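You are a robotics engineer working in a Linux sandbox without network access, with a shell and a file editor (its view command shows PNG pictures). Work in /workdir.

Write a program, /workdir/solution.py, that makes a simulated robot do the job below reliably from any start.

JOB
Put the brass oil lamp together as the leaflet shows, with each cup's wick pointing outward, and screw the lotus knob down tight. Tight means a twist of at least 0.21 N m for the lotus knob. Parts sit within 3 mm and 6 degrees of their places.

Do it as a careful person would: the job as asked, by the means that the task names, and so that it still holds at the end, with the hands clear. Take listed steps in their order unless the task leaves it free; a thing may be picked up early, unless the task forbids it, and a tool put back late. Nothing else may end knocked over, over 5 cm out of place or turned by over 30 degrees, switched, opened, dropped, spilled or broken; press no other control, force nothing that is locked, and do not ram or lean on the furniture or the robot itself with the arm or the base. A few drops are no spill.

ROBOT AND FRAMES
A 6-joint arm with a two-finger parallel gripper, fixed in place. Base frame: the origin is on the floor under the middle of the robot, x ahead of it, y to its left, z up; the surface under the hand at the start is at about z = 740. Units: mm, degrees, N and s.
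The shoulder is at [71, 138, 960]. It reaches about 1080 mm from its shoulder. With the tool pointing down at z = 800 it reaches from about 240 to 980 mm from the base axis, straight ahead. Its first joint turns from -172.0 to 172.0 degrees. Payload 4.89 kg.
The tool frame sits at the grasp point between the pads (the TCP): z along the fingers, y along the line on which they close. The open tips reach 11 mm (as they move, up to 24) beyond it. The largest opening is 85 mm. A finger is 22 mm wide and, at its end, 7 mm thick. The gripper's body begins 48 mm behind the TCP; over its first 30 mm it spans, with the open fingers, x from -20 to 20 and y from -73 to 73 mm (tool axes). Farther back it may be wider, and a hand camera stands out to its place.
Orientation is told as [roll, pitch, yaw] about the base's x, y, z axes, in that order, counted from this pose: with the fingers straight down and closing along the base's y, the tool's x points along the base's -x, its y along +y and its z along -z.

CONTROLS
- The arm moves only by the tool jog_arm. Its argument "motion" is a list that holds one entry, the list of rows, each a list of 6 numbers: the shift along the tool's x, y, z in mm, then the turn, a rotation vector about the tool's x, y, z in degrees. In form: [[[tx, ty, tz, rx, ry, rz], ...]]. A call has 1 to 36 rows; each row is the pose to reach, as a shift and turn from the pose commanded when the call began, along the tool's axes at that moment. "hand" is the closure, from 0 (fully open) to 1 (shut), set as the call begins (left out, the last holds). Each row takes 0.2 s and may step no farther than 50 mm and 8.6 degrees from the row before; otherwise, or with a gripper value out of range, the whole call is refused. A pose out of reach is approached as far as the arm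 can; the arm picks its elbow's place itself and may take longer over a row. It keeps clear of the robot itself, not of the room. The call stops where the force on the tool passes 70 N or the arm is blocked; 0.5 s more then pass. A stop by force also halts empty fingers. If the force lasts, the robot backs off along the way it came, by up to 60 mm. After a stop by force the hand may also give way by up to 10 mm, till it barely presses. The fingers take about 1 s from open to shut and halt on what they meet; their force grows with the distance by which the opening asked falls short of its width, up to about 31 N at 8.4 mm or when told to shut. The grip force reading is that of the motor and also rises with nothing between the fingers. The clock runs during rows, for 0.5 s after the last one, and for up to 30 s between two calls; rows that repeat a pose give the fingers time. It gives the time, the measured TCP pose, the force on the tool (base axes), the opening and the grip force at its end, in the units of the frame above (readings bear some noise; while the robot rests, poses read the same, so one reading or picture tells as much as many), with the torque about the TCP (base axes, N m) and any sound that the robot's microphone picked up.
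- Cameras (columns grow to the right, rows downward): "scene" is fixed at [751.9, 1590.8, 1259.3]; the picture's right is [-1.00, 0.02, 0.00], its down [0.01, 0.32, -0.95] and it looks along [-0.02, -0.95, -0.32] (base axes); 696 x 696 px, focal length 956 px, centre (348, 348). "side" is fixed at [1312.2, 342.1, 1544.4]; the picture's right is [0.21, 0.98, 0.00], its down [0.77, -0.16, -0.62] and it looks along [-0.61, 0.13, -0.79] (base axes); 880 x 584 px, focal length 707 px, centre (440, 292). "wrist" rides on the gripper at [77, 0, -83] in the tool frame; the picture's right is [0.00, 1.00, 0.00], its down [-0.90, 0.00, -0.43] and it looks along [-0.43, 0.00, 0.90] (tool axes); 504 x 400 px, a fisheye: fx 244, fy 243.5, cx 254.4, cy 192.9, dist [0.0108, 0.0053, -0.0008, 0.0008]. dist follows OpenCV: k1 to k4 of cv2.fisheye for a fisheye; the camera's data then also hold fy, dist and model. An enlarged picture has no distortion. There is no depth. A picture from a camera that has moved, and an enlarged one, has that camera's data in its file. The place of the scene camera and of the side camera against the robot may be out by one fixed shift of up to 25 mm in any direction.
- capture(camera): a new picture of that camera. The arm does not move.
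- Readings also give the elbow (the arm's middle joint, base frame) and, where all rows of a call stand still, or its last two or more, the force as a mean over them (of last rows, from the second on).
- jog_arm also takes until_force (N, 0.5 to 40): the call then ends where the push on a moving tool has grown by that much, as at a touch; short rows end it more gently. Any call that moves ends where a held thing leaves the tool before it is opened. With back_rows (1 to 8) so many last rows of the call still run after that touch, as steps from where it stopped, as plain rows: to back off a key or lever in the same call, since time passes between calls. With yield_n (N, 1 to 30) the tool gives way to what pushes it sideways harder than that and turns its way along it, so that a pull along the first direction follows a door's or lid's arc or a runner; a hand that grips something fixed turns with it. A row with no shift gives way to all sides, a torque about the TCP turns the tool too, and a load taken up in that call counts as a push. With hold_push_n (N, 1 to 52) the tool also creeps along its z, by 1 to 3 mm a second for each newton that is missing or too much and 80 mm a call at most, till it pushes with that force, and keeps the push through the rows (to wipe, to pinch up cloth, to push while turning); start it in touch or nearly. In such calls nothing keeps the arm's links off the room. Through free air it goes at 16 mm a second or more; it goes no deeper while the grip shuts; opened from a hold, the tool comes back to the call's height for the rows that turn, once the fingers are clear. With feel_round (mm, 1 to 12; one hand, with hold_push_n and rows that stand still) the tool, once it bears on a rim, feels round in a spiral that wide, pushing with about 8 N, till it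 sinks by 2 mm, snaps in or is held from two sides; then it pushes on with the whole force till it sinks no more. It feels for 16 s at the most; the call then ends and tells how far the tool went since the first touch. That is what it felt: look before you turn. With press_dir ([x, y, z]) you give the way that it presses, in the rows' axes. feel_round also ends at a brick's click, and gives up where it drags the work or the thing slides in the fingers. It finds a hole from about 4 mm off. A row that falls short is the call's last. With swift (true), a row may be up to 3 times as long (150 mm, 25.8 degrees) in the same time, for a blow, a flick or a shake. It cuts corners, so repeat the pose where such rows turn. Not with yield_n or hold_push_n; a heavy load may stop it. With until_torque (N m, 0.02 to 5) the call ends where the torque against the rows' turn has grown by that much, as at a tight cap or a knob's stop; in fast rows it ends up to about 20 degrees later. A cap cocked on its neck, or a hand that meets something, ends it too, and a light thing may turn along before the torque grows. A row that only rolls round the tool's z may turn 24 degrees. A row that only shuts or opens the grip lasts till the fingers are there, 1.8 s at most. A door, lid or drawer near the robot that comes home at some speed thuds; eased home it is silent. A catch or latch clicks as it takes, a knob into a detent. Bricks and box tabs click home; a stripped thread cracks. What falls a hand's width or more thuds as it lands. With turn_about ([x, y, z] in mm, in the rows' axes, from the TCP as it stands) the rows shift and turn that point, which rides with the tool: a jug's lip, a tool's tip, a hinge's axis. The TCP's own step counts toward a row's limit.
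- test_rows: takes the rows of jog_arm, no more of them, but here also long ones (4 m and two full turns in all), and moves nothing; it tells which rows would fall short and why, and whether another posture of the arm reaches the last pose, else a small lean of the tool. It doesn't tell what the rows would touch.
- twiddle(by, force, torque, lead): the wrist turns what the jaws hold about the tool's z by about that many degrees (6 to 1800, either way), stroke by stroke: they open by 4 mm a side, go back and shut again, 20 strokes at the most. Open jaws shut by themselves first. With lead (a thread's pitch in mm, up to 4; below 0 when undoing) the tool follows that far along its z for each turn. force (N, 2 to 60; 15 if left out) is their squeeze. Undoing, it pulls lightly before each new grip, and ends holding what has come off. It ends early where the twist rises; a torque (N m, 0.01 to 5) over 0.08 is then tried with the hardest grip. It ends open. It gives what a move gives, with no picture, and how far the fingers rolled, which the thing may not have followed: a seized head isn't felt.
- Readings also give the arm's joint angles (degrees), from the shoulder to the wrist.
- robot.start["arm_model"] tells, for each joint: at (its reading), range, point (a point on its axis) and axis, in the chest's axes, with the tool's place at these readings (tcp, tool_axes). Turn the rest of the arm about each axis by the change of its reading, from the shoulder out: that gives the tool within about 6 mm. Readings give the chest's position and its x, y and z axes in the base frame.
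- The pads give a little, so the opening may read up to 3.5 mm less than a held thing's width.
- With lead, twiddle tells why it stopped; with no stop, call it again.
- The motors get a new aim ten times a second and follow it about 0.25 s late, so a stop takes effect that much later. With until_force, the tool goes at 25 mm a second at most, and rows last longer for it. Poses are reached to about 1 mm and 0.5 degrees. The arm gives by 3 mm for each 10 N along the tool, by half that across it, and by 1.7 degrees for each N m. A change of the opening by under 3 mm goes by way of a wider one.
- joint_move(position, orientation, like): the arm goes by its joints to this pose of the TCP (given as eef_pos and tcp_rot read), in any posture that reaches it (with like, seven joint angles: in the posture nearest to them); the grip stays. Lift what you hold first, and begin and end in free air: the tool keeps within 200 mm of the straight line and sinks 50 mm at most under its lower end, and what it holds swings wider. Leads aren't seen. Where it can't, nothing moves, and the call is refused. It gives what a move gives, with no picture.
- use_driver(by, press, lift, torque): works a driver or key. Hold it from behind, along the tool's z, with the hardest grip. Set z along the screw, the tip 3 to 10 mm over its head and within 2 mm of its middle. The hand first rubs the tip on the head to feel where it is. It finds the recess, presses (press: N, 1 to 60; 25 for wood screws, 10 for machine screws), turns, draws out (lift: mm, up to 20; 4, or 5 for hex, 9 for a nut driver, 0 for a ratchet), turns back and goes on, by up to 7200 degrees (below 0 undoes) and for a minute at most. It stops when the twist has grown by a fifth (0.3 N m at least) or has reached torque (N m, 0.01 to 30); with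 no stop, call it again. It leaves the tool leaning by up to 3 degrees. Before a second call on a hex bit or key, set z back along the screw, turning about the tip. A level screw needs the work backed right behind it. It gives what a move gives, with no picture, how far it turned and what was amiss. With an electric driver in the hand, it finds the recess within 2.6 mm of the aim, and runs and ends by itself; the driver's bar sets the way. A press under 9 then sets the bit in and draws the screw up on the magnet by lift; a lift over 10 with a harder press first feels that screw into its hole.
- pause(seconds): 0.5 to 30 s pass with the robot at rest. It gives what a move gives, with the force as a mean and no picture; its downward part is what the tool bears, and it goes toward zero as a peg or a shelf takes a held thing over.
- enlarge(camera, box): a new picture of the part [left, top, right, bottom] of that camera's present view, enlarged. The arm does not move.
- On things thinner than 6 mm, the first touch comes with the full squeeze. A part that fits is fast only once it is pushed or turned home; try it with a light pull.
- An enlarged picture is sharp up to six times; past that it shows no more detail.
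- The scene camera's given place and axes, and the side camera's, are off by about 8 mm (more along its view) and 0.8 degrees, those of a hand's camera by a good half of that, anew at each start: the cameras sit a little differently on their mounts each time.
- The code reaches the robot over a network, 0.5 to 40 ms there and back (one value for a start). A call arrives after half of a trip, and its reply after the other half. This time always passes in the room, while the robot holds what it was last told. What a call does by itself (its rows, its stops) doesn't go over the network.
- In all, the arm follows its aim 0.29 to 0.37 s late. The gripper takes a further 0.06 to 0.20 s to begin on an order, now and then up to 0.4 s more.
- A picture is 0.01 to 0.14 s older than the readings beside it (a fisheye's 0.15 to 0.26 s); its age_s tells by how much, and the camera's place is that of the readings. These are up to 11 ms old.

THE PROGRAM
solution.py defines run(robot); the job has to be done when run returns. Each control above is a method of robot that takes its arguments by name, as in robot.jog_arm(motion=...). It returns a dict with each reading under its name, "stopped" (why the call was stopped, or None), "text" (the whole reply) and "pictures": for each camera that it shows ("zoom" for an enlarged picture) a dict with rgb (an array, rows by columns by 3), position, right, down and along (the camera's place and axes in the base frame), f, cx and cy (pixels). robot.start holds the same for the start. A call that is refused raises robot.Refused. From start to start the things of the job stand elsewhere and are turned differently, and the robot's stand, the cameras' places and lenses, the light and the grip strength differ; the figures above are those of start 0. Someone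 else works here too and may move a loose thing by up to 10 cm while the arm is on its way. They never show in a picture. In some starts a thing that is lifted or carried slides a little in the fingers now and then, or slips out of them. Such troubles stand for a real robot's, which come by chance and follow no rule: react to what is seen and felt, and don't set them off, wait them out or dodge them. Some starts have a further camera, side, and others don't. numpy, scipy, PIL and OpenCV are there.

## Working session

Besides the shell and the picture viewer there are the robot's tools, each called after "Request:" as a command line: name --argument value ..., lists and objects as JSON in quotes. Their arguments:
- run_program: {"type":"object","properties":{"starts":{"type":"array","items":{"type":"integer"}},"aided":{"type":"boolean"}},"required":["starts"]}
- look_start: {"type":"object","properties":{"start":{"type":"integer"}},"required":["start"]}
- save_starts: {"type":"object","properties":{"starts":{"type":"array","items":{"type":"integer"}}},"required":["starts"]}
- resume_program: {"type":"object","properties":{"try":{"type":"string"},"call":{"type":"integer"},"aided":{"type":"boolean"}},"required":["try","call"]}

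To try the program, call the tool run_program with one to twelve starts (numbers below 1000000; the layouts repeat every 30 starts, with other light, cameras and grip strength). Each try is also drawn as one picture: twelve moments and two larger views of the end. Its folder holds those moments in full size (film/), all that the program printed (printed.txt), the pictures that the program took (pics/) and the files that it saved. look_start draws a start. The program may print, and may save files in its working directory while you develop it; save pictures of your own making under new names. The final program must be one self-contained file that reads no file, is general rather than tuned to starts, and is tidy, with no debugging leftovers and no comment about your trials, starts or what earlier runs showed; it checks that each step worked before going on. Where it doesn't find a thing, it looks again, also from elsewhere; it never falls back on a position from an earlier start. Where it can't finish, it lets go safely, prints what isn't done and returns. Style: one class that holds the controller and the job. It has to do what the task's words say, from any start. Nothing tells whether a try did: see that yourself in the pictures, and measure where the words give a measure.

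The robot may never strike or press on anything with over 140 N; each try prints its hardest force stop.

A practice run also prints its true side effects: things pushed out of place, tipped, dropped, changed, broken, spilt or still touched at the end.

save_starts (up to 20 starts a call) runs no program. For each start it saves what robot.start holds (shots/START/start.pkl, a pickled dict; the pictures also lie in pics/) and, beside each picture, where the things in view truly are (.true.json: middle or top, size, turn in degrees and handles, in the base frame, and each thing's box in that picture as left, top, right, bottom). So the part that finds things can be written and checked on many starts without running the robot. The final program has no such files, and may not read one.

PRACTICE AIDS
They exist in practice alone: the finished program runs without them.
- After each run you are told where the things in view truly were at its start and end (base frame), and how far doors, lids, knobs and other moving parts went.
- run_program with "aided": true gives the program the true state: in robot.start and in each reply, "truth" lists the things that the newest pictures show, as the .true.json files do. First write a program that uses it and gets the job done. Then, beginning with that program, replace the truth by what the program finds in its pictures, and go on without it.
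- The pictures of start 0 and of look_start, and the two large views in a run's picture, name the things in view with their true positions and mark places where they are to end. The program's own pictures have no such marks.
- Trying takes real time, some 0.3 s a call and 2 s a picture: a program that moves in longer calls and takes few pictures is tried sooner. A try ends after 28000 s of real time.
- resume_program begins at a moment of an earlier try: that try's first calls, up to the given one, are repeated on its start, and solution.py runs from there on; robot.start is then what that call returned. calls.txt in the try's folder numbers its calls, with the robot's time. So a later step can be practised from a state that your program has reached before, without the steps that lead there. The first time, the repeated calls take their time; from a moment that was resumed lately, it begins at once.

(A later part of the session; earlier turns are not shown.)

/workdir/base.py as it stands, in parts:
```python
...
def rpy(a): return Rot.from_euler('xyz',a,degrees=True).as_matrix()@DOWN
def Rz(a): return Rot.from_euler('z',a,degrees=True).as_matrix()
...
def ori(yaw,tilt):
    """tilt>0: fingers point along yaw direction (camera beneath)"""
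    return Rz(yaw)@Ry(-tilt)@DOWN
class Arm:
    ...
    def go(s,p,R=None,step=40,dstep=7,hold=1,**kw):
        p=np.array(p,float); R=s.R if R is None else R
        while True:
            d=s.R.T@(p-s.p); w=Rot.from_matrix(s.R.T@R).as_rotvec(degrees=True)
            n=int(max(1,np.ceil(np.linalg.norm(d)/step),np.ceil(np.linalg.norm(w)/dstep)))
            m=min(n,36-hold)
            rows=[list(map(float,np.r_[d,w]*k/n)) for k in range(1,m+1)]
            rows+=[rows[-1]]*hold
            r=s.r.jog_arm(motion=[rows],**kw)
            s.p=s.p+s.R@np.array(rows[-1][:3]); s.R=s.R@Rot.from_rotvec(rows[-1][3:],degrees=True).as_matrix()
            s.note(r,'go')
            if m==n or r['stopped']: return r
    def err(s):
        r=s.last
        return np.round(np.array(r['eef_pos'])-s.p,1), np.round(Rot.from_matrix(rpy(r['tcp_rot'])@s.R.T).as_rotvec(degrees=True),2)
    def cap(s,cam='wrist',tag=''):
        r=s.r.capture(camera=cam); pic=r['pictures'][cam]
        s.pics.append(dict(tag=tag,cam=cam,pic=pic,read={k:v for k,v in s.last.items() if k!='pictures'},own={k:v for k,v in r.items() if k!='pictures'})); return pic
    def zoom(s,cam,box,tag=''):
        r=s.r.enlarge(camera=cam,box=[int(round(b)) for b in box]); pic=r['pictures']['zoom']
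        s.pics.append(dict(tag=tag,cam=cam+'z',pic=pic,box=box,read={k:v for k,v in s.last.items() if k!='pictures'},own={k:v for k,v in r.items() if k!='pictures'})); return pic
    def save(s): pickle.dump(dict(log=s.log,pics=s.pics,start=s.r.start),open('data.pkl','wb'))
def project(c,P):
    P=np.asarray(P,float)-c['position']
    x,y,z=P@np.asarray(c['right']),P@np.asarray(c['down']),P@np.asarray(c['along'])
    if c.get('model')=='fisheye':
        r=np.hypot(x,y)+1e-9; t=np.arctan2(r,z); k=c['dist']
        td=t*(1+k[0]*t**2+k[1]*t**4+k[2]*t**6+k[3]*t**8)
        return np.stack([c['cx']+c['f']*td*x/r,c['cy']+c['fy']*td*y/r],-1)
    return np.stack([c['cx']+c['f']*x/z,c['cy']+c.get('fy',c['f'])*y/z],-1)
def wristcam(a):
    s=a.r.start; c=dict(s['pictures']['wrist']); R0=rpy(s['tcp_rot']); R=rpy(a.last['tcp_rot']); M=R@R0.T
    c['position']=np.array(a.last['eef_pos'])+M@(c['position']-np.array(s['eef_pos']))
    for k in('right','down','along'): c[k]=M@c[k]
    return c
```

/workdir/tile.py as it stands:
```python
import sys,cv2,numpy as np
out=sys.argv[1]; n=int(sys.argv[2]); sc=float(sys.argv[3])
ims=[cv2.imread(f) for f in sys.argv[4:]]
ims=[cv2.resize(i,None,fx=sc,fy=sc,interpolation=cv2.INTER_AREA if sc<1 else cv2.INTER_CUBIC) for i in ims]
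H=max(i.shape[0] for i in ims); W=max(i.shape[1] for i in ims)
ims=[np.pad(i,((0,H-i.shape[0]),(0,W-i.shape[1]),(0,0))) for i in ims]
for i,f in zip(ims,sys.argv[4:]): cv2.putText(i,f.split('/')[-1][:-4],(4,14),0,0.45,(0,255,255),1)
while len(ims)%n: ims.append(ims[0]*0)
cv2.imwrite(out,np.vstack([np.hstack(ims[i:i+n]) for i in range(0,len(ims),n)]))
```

View /workdir/v/a.png

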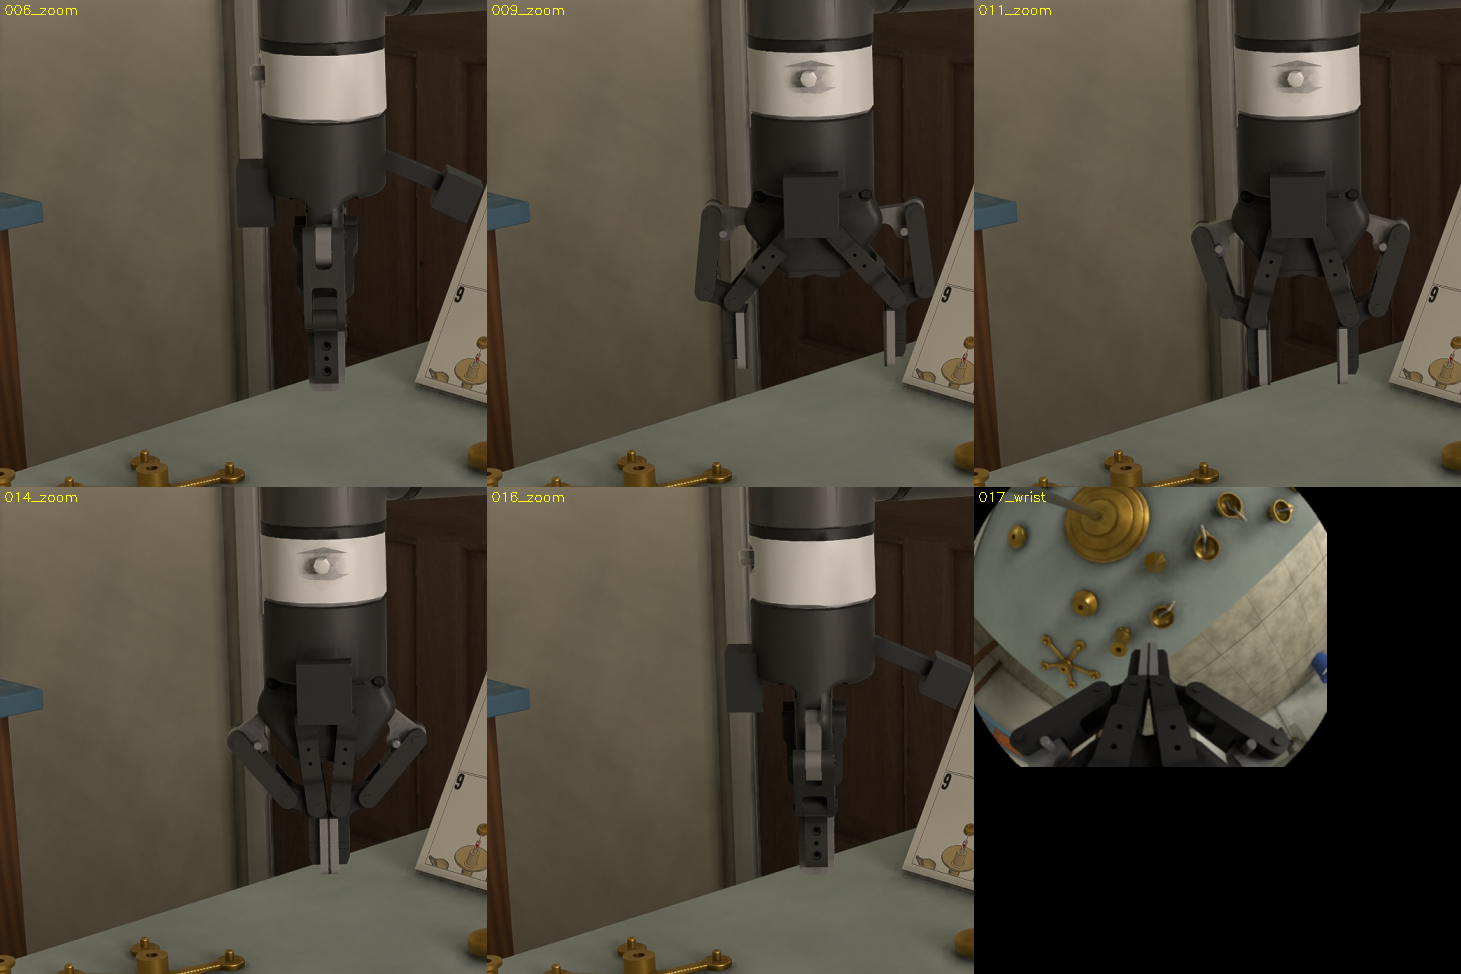

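View /workdir/v/b.png

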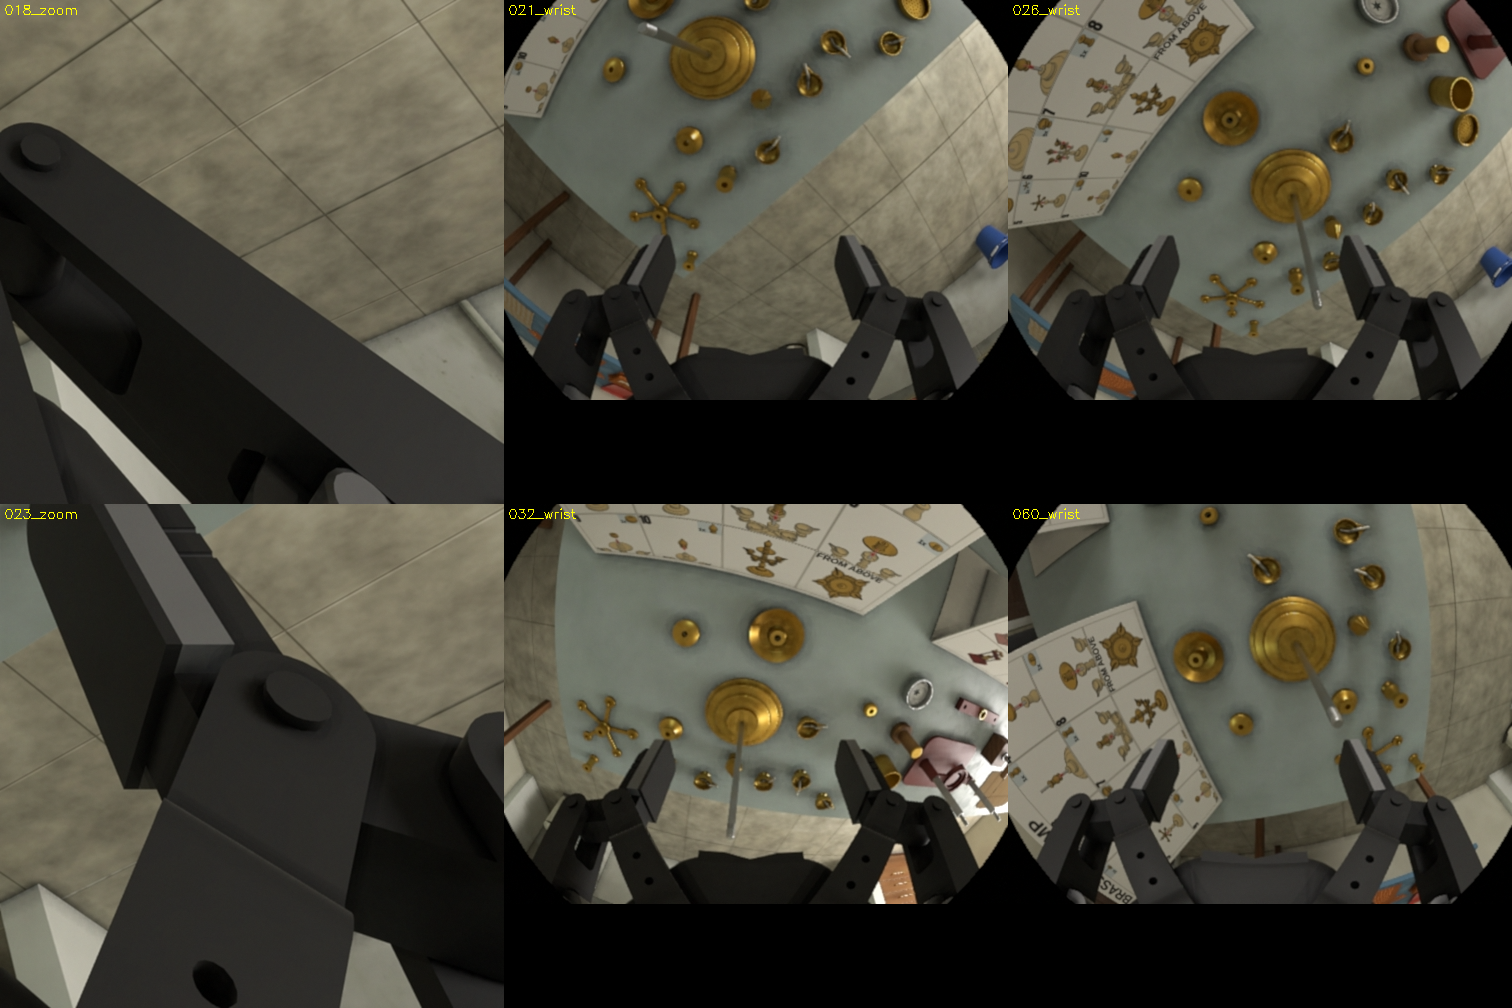

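```bash
cd /workdir; cat > fkchk.py <<'E'
import pickle,sys,numpy as np
from base import *
D=pickle.load(open(sys.argv[1],'rb'))
M=D['start']['arm_model']
def fk(q):
    R=np.eye(3); t=np.zeros(3)
    for i in (0,1,3,4,5,6):
        ax=np.array(M['axis'][i]); ax=ax/np.linalg.norm(ax); p=np.array(M['point'][i])
        Q=Rot.from_rotvec(ax*(q[i]-M['at'][i]),degrees=True).as_matrix()
        t=t+R@(p-Q@p); R=R@Q
    return R@M['tcp']+t+[0,0,960], R@np.array(M['tool_axes']).T
for l in D['log'][::2]:
    p,R=fk(l['joint angles'])
    print(np.round(p-l['eef_pos'],1),np.round(Rot.from_matrix(R@rpy(l['tcp_rot']).T).as_rotvec(degrees=True),2),l['chest position'],l["joints allow a turn about the tool's z of"])
for x in D['pics'][5:30:2]:
    c=x['pic']; R=rpy(x['read']['tcp_rot']); p=np.array(x['read']['eef_pos'])
    print(x['cam'],np.round(R.T@(c['position']-p),2),np.round(R.T@c['along'],4),np.round(R.T@c['right'],4),c['f'],c['cx'],c['cy'],x.get('box'))
print(x['own'].keys())
E
python3 fkchk.py runs/004_start0/data.pkl
python3 - <<'E'
s=open('/workdir/base.py').read()
s=s.replace("""        while True:
            d=""","""        while True:
            s.p=np.array(s.last['eef_pos'],float); s.R=rpy(s.last['tcp_rot'])
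            d=""")
open('/workdir/base.py','w').write(s)
E
cat > exp.py <<'E'
def run(robot):
    a=Arm(robot)
    S=robot.start['pictures']; T=robot.start['truth']
    def zoomat(cam,P,half,tag=''):
        c=wristcam(a) if cam=='wrist' else S[cam]
        u=project(c,P); return a.zoom(cam,[u[0]-half,u[1]-half,u[0]+half,u[1]+half],tag)
    def go(p,R=None,**kw):
        r=a.go(p,R,**kw); print(np.round(p,1),r['stopped'],*a.err())
    go([566,96,1150]); go([662,423,1080]); go([662,423,1020])
    for k in range(3): go([662,423,1020])
    for d in ([.3,0,0],[.3,0,0],[.3,0,0],[-.3,0,0],[-.3,0,0],[0,.5,0],[0,.5,0],[0,-.5,0],[0,0,1],[0,0,-1],[0,0,-1],[3,0,0],[-3,0,0],[10,0,0],[-10,0,0],[0,0,0],[0,0,0]):
        p0=np.array(a.last['eef_pos']); a.go(p0+d,None); print(d,np.round(a.last['eef_pos']-p0,1),a.last['tcp_rot'])
    F=np.array([662,423,770.])
    names={t['name']:np.array(t['centre']) for t in T}
    for yaw,tilt,z in ((0,0,1010),(60,0,1010),(120,0,1010),(180,0,1010),(90,0,1080),(-60,0,1010),(-120,0,1010),(-60,-25,1020),(30,-25,1080),(30,15,1010),(100,15,1010)):
        R=ori(yaw,tilt); 
        p=np.array([662,423,z])+Rz(yaw)@[-30-2*tilt,0,0]
        go(p,R,hold=2)
        a.cap('wrist','survey')
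        zoomat('wrist',F,60,'lamp foot')
        for n in ('bell collar','wide ring'):
            zoomat('wrist',names[n],42,n)
    go([662,423,1080],ori(0,0))
    for t in T:
        if t['name']!='leaflet': zoomat('scene',t['centre'] if t['name']!='lamp foot' else F,58 if t['size'][0]<100 else 66,t['name'])
    zoomat('scene',[662,423,960],58,'tip')
    a.save()
E
cat base.py exp.py > solution.py
```

```text
[-0.  -0.2  0.3] [-0.01  0.   -0.  ] [0.0, 0.1, 960.0] [180.0, -170.0]
[-0.4  0.3 -0.1] [-0.01  0.    0.1 ] [0.0, 0.1, 960.0] [150.0, -200.0]
[-0.5  0.7  0.2] [ 0.02 -0.   -0.  ] [0.0, 0.1, 960.0] [240.0, -110.0]
[-0.5  0.7  0.1] [ 0.02 -0.   -0.  ] [0.0, 0.1, 960.0] [240.0, -110.0]
[-0.  -0.3  0.4] [ 0.04  0.   -0.  ] [0.0, 0.1, 960.0] [150.0, -200.0]
[-0.  -0.  -0.1] [-0.09  0.03 -0.  ] [0.0, 0.1, 960.0] [150.0, -190.0]
[ 0.2 -0.3  0.4] [ 0.07  0.01 -0.1 ] [0.0, 0.1, 960.0] [210.0, -130.0]
[-0.2  0.  -0.2] [-0.04  0.06 -0.  ] [0.0, 0.1, 960.0] [270.0, -70.0]
[ 0.3 -0.2  0.6] [ 0.03  0.01 -0.  ] [0.0, 0.1, 960.0] [310.0, -40.0]
[ 0.5  0.1 -0.2] [ 0.01 -0.01 -0.  ] [0.0, 0.1, 960.0] [210.0, -130.0]
[-0.3  0.3 -0.5] [-0.05  0.03  0.1 ] [0.0, 0.1, 960.0] [150.0, -190.0]
[-0.6  0.5 -0. ] [0.05 0.04 0.1 ] [0.0, 0.1, 960.0] [90.0, -260.0]
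[-0.6  0.5 -0.3] [-0.02 -0.01  0.1 ] [0.0, 0.1, 960.0] [30.0, -310.0]
[-0.  -0.3 -0.7] [-0.03  0.13 -0.  ] [0.0, 0.1, 960.0] [0.0, -340.0]
wrist [ 76.01   0.62 -83.17] [-4.318e-01 -2.000e-04  9.020e-01] [-1.e-03  1.e+00 -1.e-04] 244.0 254.4 192.9 None
wrist [ 75.88   0.5  -83.06] [-4.315e-01 -5.000e-04  9.022e-01] [-7.e-04  1.e+00  1.e-04] 244.0 254.4 192.9 None
wristz [ 75.86   0.76 -83.4 ] [-0.4315 -0.001   0.9021] [-6.e-04  1.e+00  8.e-04] 957.9 -30.1 -279.6 [np.float64(268.2036054564666), np.float64(262.3853909192886), np.float64(358.2036054564666), np.float64(352.3853909192886)]
wristz [ 76.19  -0.72 -82.87] [-0.4312 -0.0015  0.9022] [-1.7000e-03  1.0001e+00  7.0000e-04] 887.9 258.6 -399.7 [np.float64(208.1806342636716), np.float64(295.912995627384), np.float64(298.1806342636716), np.float64(385.912995627384)]
wrist [ 75.83  -0.74 -83.16] [-0.4313 -0.0016  0.9022] [-2.e-03  1.e+00  8.e-04] 244.0 254.4 192.9 None
wristz [ 76.71  -1.17 -83.03] [-4.287e-01 -6.000e-04  9.035e-01] [-1.e-03  1.e+00  3.e-04] 836.0 757.4 -220.3 [np.float64(94.16798259386474), np.float64(254.87369037475645), np.float64(184.16798259386474), np.float64(344.87369037475645)]
wristz [ 77.62  -0.96 -82.89] [-4.294e-01 -1.000e-04  9.031e-01] [-2.0000e-04  1.0001e+00  1.0000e-04] 782.1 871.3 17.1 [np.float64(57.42147914820433), np.float64(201.75021097221207), np.float64(147.42147914820433), np.float64(291.7502109722121)]
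wrist [ 77.49  -0.99 -83.19] [-4.296e-01 -1.000e-04  9.030e-01] [-9.e-04  1.e+00 -3.e-04] 244.0 254.4 192.9 None
wristz [ 76.07  -0.74 -83.1 ] [-0.4306 -0.0013  0.9026] [-1.1e-03  1.0e+00  9.0e-04] 887.9 381.8 -369.8 [np.float64(182.22517466093055), np.float64(289.27331825968685), np.float64(272.2251746609305), np.float64(379.27331825968685)]
wristz [ 75.82   0.46 -83.03] [-0.4313 -0.0011  0.9022] [-1.8e-03  1.0e+00  3.0e-04] 844.1 -249.1 -222.9 [np.float64(323.166878866235), np.float64(254.64412489535198), np.float64(413.166878866235), np.float64(344.644124895352)]
wrist [ 75.72   0.56 -82.93] [-0.4315 -0.0012  0.9021] [-1.3e-03  1.0e+00  7.0e-04] 244.0 254.4 192.9 None
wristz [ 76.98   1.12 -83.33] [-0.4304  0.0012  0.9027] [-0.0012  1.     -0.0019] 1162.3 -171.2 115.2 [np.float64(289.7854659717728), np.float64(173.01168285384566), np.float64(379.7854659717728), np.float64(263.0116828538456)]
wristz [ 77.86   0.14 -83.16] [-4.292e-01  9.000e-04  9.032e-01] [-9.000e-04  9.999e-01 -1.500e-03] 976.4 263.9 858.5 [np.float64(206.82242632382435), np.float64(17.649489759813264), np.float64(296.82242632382435), np.float64(107.64948975981326)]
dict_keys(['stopped', 'text', '4.00 times; it has an f, cx and cy of its own', 'truth'])
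```

Request:
run_program --starts '[0]' --aided true

```text
start 0: the program crashed; ended at 60 s after 78 calls; force stops 0; side effects: none; picture: runs/005_start0/film.png
truly, at the start (base frame, mm): lamp foot middle [662.0, 423.0, 855.0], turned 135.0 degrees; bell collar middle [788.0, 383.0, 752.0], turned 50.0 degrees; long stem middle [846.0, 442.0, 765.0], turned 158.0 degrees; wide ring middle [661.0, 263.0, 749.0], turned -11.0 degrees; five-armed carrier middle [915.0, 317.0, 751.0], turned -132.0 degrees; short stem middle [1025.0, 357.0, 758.0], turned -47.0 degrees; top bowl middle [551.0, 334.0, 753.0], turned -21.0 degrees; small bead middle [468.0, 522.0, 747.0], turned -124.0 degrees; oil cup middle [800.0, 509.0, 754.0], turned 150.0 degrees; oil cup middle [622.0, 693.0, 754.0], turned 120.0 degrees; oil cup middle [697.0, 562.0, 754.0], turned -160.0 degrees; oil cup middle [571.0, 491.0, 754.0], turned 169.0 degrees; oil cup middle [642.0, 600.0, 754.0], turned 48.0 degrees; lotus knob middle [725.0, 495.0, 766.0], turned -125.0 degrees; leaflet middle [501.0, 149.0, 873.0], turned 134.0 degrees
truly, at the end (base frame, mm): lamp foot middle [662.0, 423.0, 855.0], turned 135.0 degrees; bell collar middle [788.0, 383.0, 752.0], turned 50.0 degrees; long stem middle [846.0, 442.0, 765.0], turned 158.0 degrees; wide ring middle [661.0, 263.0, 749.0], turned -11.0 degrees; five-armed carrier middle [915.0, 317.0, 751.0], turned -132.0 degrees; short stem middle [1025.0, 357.0, 758.0], turned -47.0 degrees; top bowl middle [551.0, 334.0, 753.0], turned -21.0 degrees; small bead middle [468.0, 522.0, 747.0], turned -124.0 degrees; oil cup middle [800.0, 509.0, 754.0], turned 150.0 degrees; oil cup middle [622.0, 693.0, 754.0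], turned 120.0 degrees; oil cup middle [697.0, 562.0, 754.0], turned -160.0 degrees; oil cup middle [571.0, 491.0, 754.0], turned 169.0 degrees; oil cup middle [642.0, 600.0, 754.0], turned 48.0 degrees; lotus knob middle [725.0, 495.0, 766.0], turned -125.0 degrees; leaflet middle [501.0, 149.0, 873.0], turned 134.0 degrees; wooden piston middle [424.0, 608.0, 776.0], turned -45.0 degrees
662  423 1020] None [-0.4 -0.4  0.6] [ 0. -0.  0.]
[ 662  423 1020] None [ 0.7  0.6 -0.4] [ 0. -0.  0.]
[ 662  423 1020] None [-0.3 -0.5  0.2] [ 0. -0.  0.]
[0.3, 0, 0] [ 0.   0.  -0.1] [0.0, 0.0, 0.0]
[0.3, 0, 0] [0. 0. 0.] [0.0, 0.0, 0.0]
[0.3, 0, 0] [0. 0. 0.] [0.0, 0.0, 0.0]
[-0.3, 0, 0] [0. 0. 0.] [0.0, 0.0, 0.0]
[-0.3, 0, 0] [0.2 0.  1.1] [0.0, 0.0, 0.0]
[0, 0.5, 0] [ 0.   0.  -0.1] [0.0, 0.0, 0.0]
[0, 0.5, 0] [-0.4  1.  -0.3] [0.0, 0.0, 0.0]
[0, -0.5, 0] [0.  0.  0.1] [0.0, 0.0, 0.0]
[0, 0, 1] [ 0.   0.  -0.1] [0.0, 0.0, 0.0]
[0, 0, -1] [ 0.   0.  -0.3] [0.0, 0.0, 0.0]
[0, 0, -1] [ 0.3 -0.9 -0.6] [0.0, 0.0, 0.0]
[3, 0, 0] [3.1 0.2 0. ] [0.0, 0.0, 0.0]
[-3, 0, 0] [-3.2  0.1  0. ] [0.0, 0.0, 0.0]
[10, 0, 0] [ 9.4  1.  -1.2] [0.0, 0.0, 0.0]
[-10, 0, 0] [-10.9   0.2   1.1] [0.0, -0.1, 0.0]
[0, 0, 0] [ 1.3  0.  -0.1] [0.0, 0.0, 0.0]
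[0, 0, 0] [-0.1  0.   0.1] [0.0, 0.0, 0.0]
[ 632.  423. 1010.] None [-1.5 -1.4 -0.5] [0.  0.  0.1]
[ 647.  397. 1010.] None [1.7 0.3 0.5] [ 0.1   0.17 -0.2 ]
[ 677.  397. 1010.] None [ 0.4 -0.1  0.2] [-0.05  0.09  0.2 ]
[ 692.  423. 1010.] None [ 0.   0.5 -0.9] [-0.2 -0.1 -0.2]
[ 662.  393. 1080.] None [ 0.1  0.3 -0.9] [-0.1 -0.2  0. ]
[ 647.  449. 1010.] None [-1.3 -0.5  2.5] [0.4  0.11 0.1 ]
[ 677.  449. 1010.] None [ 0.6 -0.8 -0.5] [0.05 0.09 0.1 ]
[ 672.   405.7 1020. ] None [-0.1  1.2  0.1] [-0.09  0.16 -0.22]
[ 679.3  433.  1080. ] None [ -3.4  -8.7 -19.2] [ -0.06  -0.44 -27.22]
[ 610.  393. 1010.] None [ 0.8  0.8 -0.2] [ 0.35 -0.03 -0.22]
[ 672.4  363.9 1010. ] None [-0.7 -0.4  0.3] [-0.13  0.17 -0.05]
Traceback (most recent call last):
  File "solution.py", line 75, in run
    zoomat('wrist',names[n],42,n)
    ~~~~~~^^^^^^^^^^^^^^^^^^^^^^^
  File "solution.py", line 59, in zoomat
    u=project(c,P); return a.zoom(cam,[u[0]-half,u[1]-half,u[0]+half,u[1]+half],tag)
                           ~~~~~~^^^^^^^^^^^^^^^^^^^^^^^^^^^^^^^^^^^^^^^^^^^^^^^^^^^
  File "solution.py", line 38, in zoom
    r=s.r.enlarge(camera=cam,box=[int(round(b)) for b in box]); pic=r['pictures']['zoom']
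Refused: -24 is not a number from 0 to 400
```

```bash
cd /workdir; python3 - <<'E'
s=open('/workdir/base.py').read()
s=s.replace("""        r=s.r.enlarge(camera=cam,""","""        H,W=s.r.start['pictures'][cam]['rgb'].shape[:2]; w=box[2]-box[0]; h=box[3]-box[1]
        x=np.clip(box[0],0,W-w); y=np.clip(box[1],0,H-h); box=[x,y,x+w,y+h]
        r=s.r.enlarge(camera=cam,""")
open('/workdir/base.py','w').write(s)
E
cat > exp.py <<'E'
def run(robot):
    a=Arm(robot)
    S=robot.start['pictures']; T=robot.start['truth']
    def zoomat(cam,P,half,tag=''):
        c=wristcam(a) if cam=='wrist' else S[cam]
        u=project(c,P); return a.zoom(cam,[u[0]-half,u[1]-half,u[0]+half,u[1]+half],tag)
    for i,t in enumerate(T):
        c=np.array(t['centre'])
        if t['name']=='lamp foot':
            zoomat('scene',c+[0,0,100],58,(i,'tip')); c[2]=760
        if t['name']!='leaflet': zoomat('scene',c,58 if t['size'][0]<100 else 100,(i,t['name']))
    a.save()
E
cat base.py exp.py > solution.py
```

```text
(no output)
```

Request:
run_program --starts '[5]' --aided true

```text
start 5: the program ran to its end; ended at 1 s after 16 calls; force stops 0; side effects: none; picture: runs/006_start5/film.png
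truly, at the start (base frame, mm): lamp foot middle [403.0, 776.0, 855.0], turned -180.0 degrees; bell collar middle [488.0, 903.0, 752.0], turned -60.0 degrees; long stem middle [548.0, 739.0, 765.0], turned -129.0 degrees; wide ring middle [325.0, 561.0, 749.0], turned -86.0 degrees; five-armed carrier middle [492.0, 607.0, 751.0], turned -166.0 degrees; short stem middle [420.0, 882.0, 758.0], turned 114.0 degrees; top bowl middle [279.0, 648.0, 753.0], turned -172.0 degrees; small bead middle [2.0, 713.0, 747.0], turned 88.0 degrees; oil cup middle [201.0, 874.0, 754.0], turned -24.0 degrees; oil cup middle [83.0, 763.0, 754.0], turned 130.0 degrees; oil cup middle [204.0, 779.0, 754.0], turned 35.0 degrees; oil cup middle [139.0, 559.0, 754.0], turned 132.0 degrees; oil cup middle [32.0, 598.0, 754.0], turned 162.0 degrees; lotus knob middle [119.0, 697.0, 766.0], turned -73.0 degrees; leaflet middle [220.0, 402.0, 873.0], turned 180.0 degrees; star die middle [-70.0, 595.0, 748.0], turned 0.0 degrees
truly, at the end (base frame, mm): lamp foot middle [403.0, 776.0, 855.0], turned -180.0 degrees; bell collar middle [488.0, 903.0, 752.0], turned -60.0 degrees; long stem middle [548.0, 739.0, 765.0], turned -129.0 degrees; wide ring middle [325.0, 561.0, 749.0], turned -86.0 degrees; five-armed carrier middle [492.0, 607.0, 751.0], turned -166.0 degrees; short stem middle [420.0, 882.0, 758.0], turned 114.0 degrees; top bowl middle [279.0, 648.0, 753.0], turned -172.0 degrees; small bead middle [2.0, 713.0, 747.0], turned 88.0 degrees; oil cup middle [201.0, 874.0, 754.0], turned -24.0 degrees; oil cup middle [83.0, 763.0, 754.0], turned 130.0 degrees; oil cup middle [204.0, 779.0, 754.0], turned 35.0 degrees; oil cup middle [139.0, 559.0, 754.0], turned 132.0 degrees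; oil cup middle [32.0, 598.0, 754.0], turned 162.0 degrees; lotus knob middle [119.0, 697.0, 766.0], turned -73.0 degrees; leaflet middle [220.0, 402.0, 873.0], turned 180.0 degrees; star die middle [-70.0, 595.0, 748.0], turned 0.0 degrees
```

```bash
cd /workdir; cat > rect.py <<'E'
import pickle,sys,numpy as np,cv2
from base import *
D=pickle.load(open('runs/006_start5/data.pkl','rb')); T=D['start']['truth']
out={}
for x in D['pics']:
    i,n=x['tag']; t=T[i]; c=x['pic']
    P=np.array(t['centre']); P[2]=740
    d=P-c['position']; d[2]=0; d/=np.linalg.norm(d); e=np.array([d[1],-d[0],0])
    rgb=c['rgb'].astype(np.float32); yel=(rgb[...,1]-rgb[...,2])/(rgb.sum(2)+10)
    big=t['size'][0]>70 and n!='tip'
    s=6 if big else 10
    W,H=(960,420) if big else (600,700)
    u,v=np.meshgrid(np.arange(W),np.arange(H))
    z0=185 if n=='tip' else 0
    if big and n=='five-armed carrier': pass
    Q=P+((u-W/2)/s)[...,None]*e+((H-(130 if big else 110)-v)/s+z0)[...,None]*np.array([0,0,1.])
    m=project(c,Q).astype(np.float32)
    im=cv2.remap(c['rgb'][:,:,::-1].copy(),m[...,0],m[...,1],cv2.INTER_CUBIC)
    im=np.clip((im/255.)**0.7*255,0,255).astype(np.uint8)
    ov=im.copy()
    for k in range(-80,81,5):
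        cv2.line(ov,(int(W/2+k*s),0),(int(W/2+k*s),H),(255,80,0) if k%10==0 else (255,200,200),1)
        y=int(H-(130 if big else 110)-k*s); cv2.line(ov,(0,y),(W,y),(255,80,0) if k%10==0 else (255,200,200),1)
        if k%10==0: cv2.putText(im,str(k),(0,y),0,.4,(0,255,255));cv2.putText(im,str(k),(int(W/2+k*s),10),0,.4,(0,255,255))
    im=cv2.addWeighted(im,.7,ov,.3,0)
    cv2.imwrite(f'v/r{i:02d}_{n.split()[-1]}.png',im)
    print(i,n,np.degrees(np.arctan2(c['position'][2]-755,np.linalg.norm((P-c['position'])[:2]))))
E
python3 rect.py; python3 tile.py v/a.png 4 0.8 v/r01* v/r02* v/r03* v/r05* v/r07* v/r08* v/r13* v/r00_tip.png; python3 tile.py v/b.png 2 0.9 v/r00_foot.png v/r04* v/r06*
```

```text
0 tip 24.946703466021727
0 lamp foot 24.946703466021727
1 bell collar 30.130783393222217
2 long stem 28.61335257165553
3 wide ring 19.961054479252184
4 five-armed carrier 23.91039009120623
5 short stem 27.129155809617654
6 top bowl 20.27907708176038
7 small bead 16.36161361646014
8 oil cup 20.8297053141176
9 oil cup 17.856853999997742
10 oil cup 20.16916478308042
11 oil cup 17.14491695546279
12 oil cup 16.053758873545785
13 lotus knob 17.983411796736018
15 star die 14.845448815570581
```

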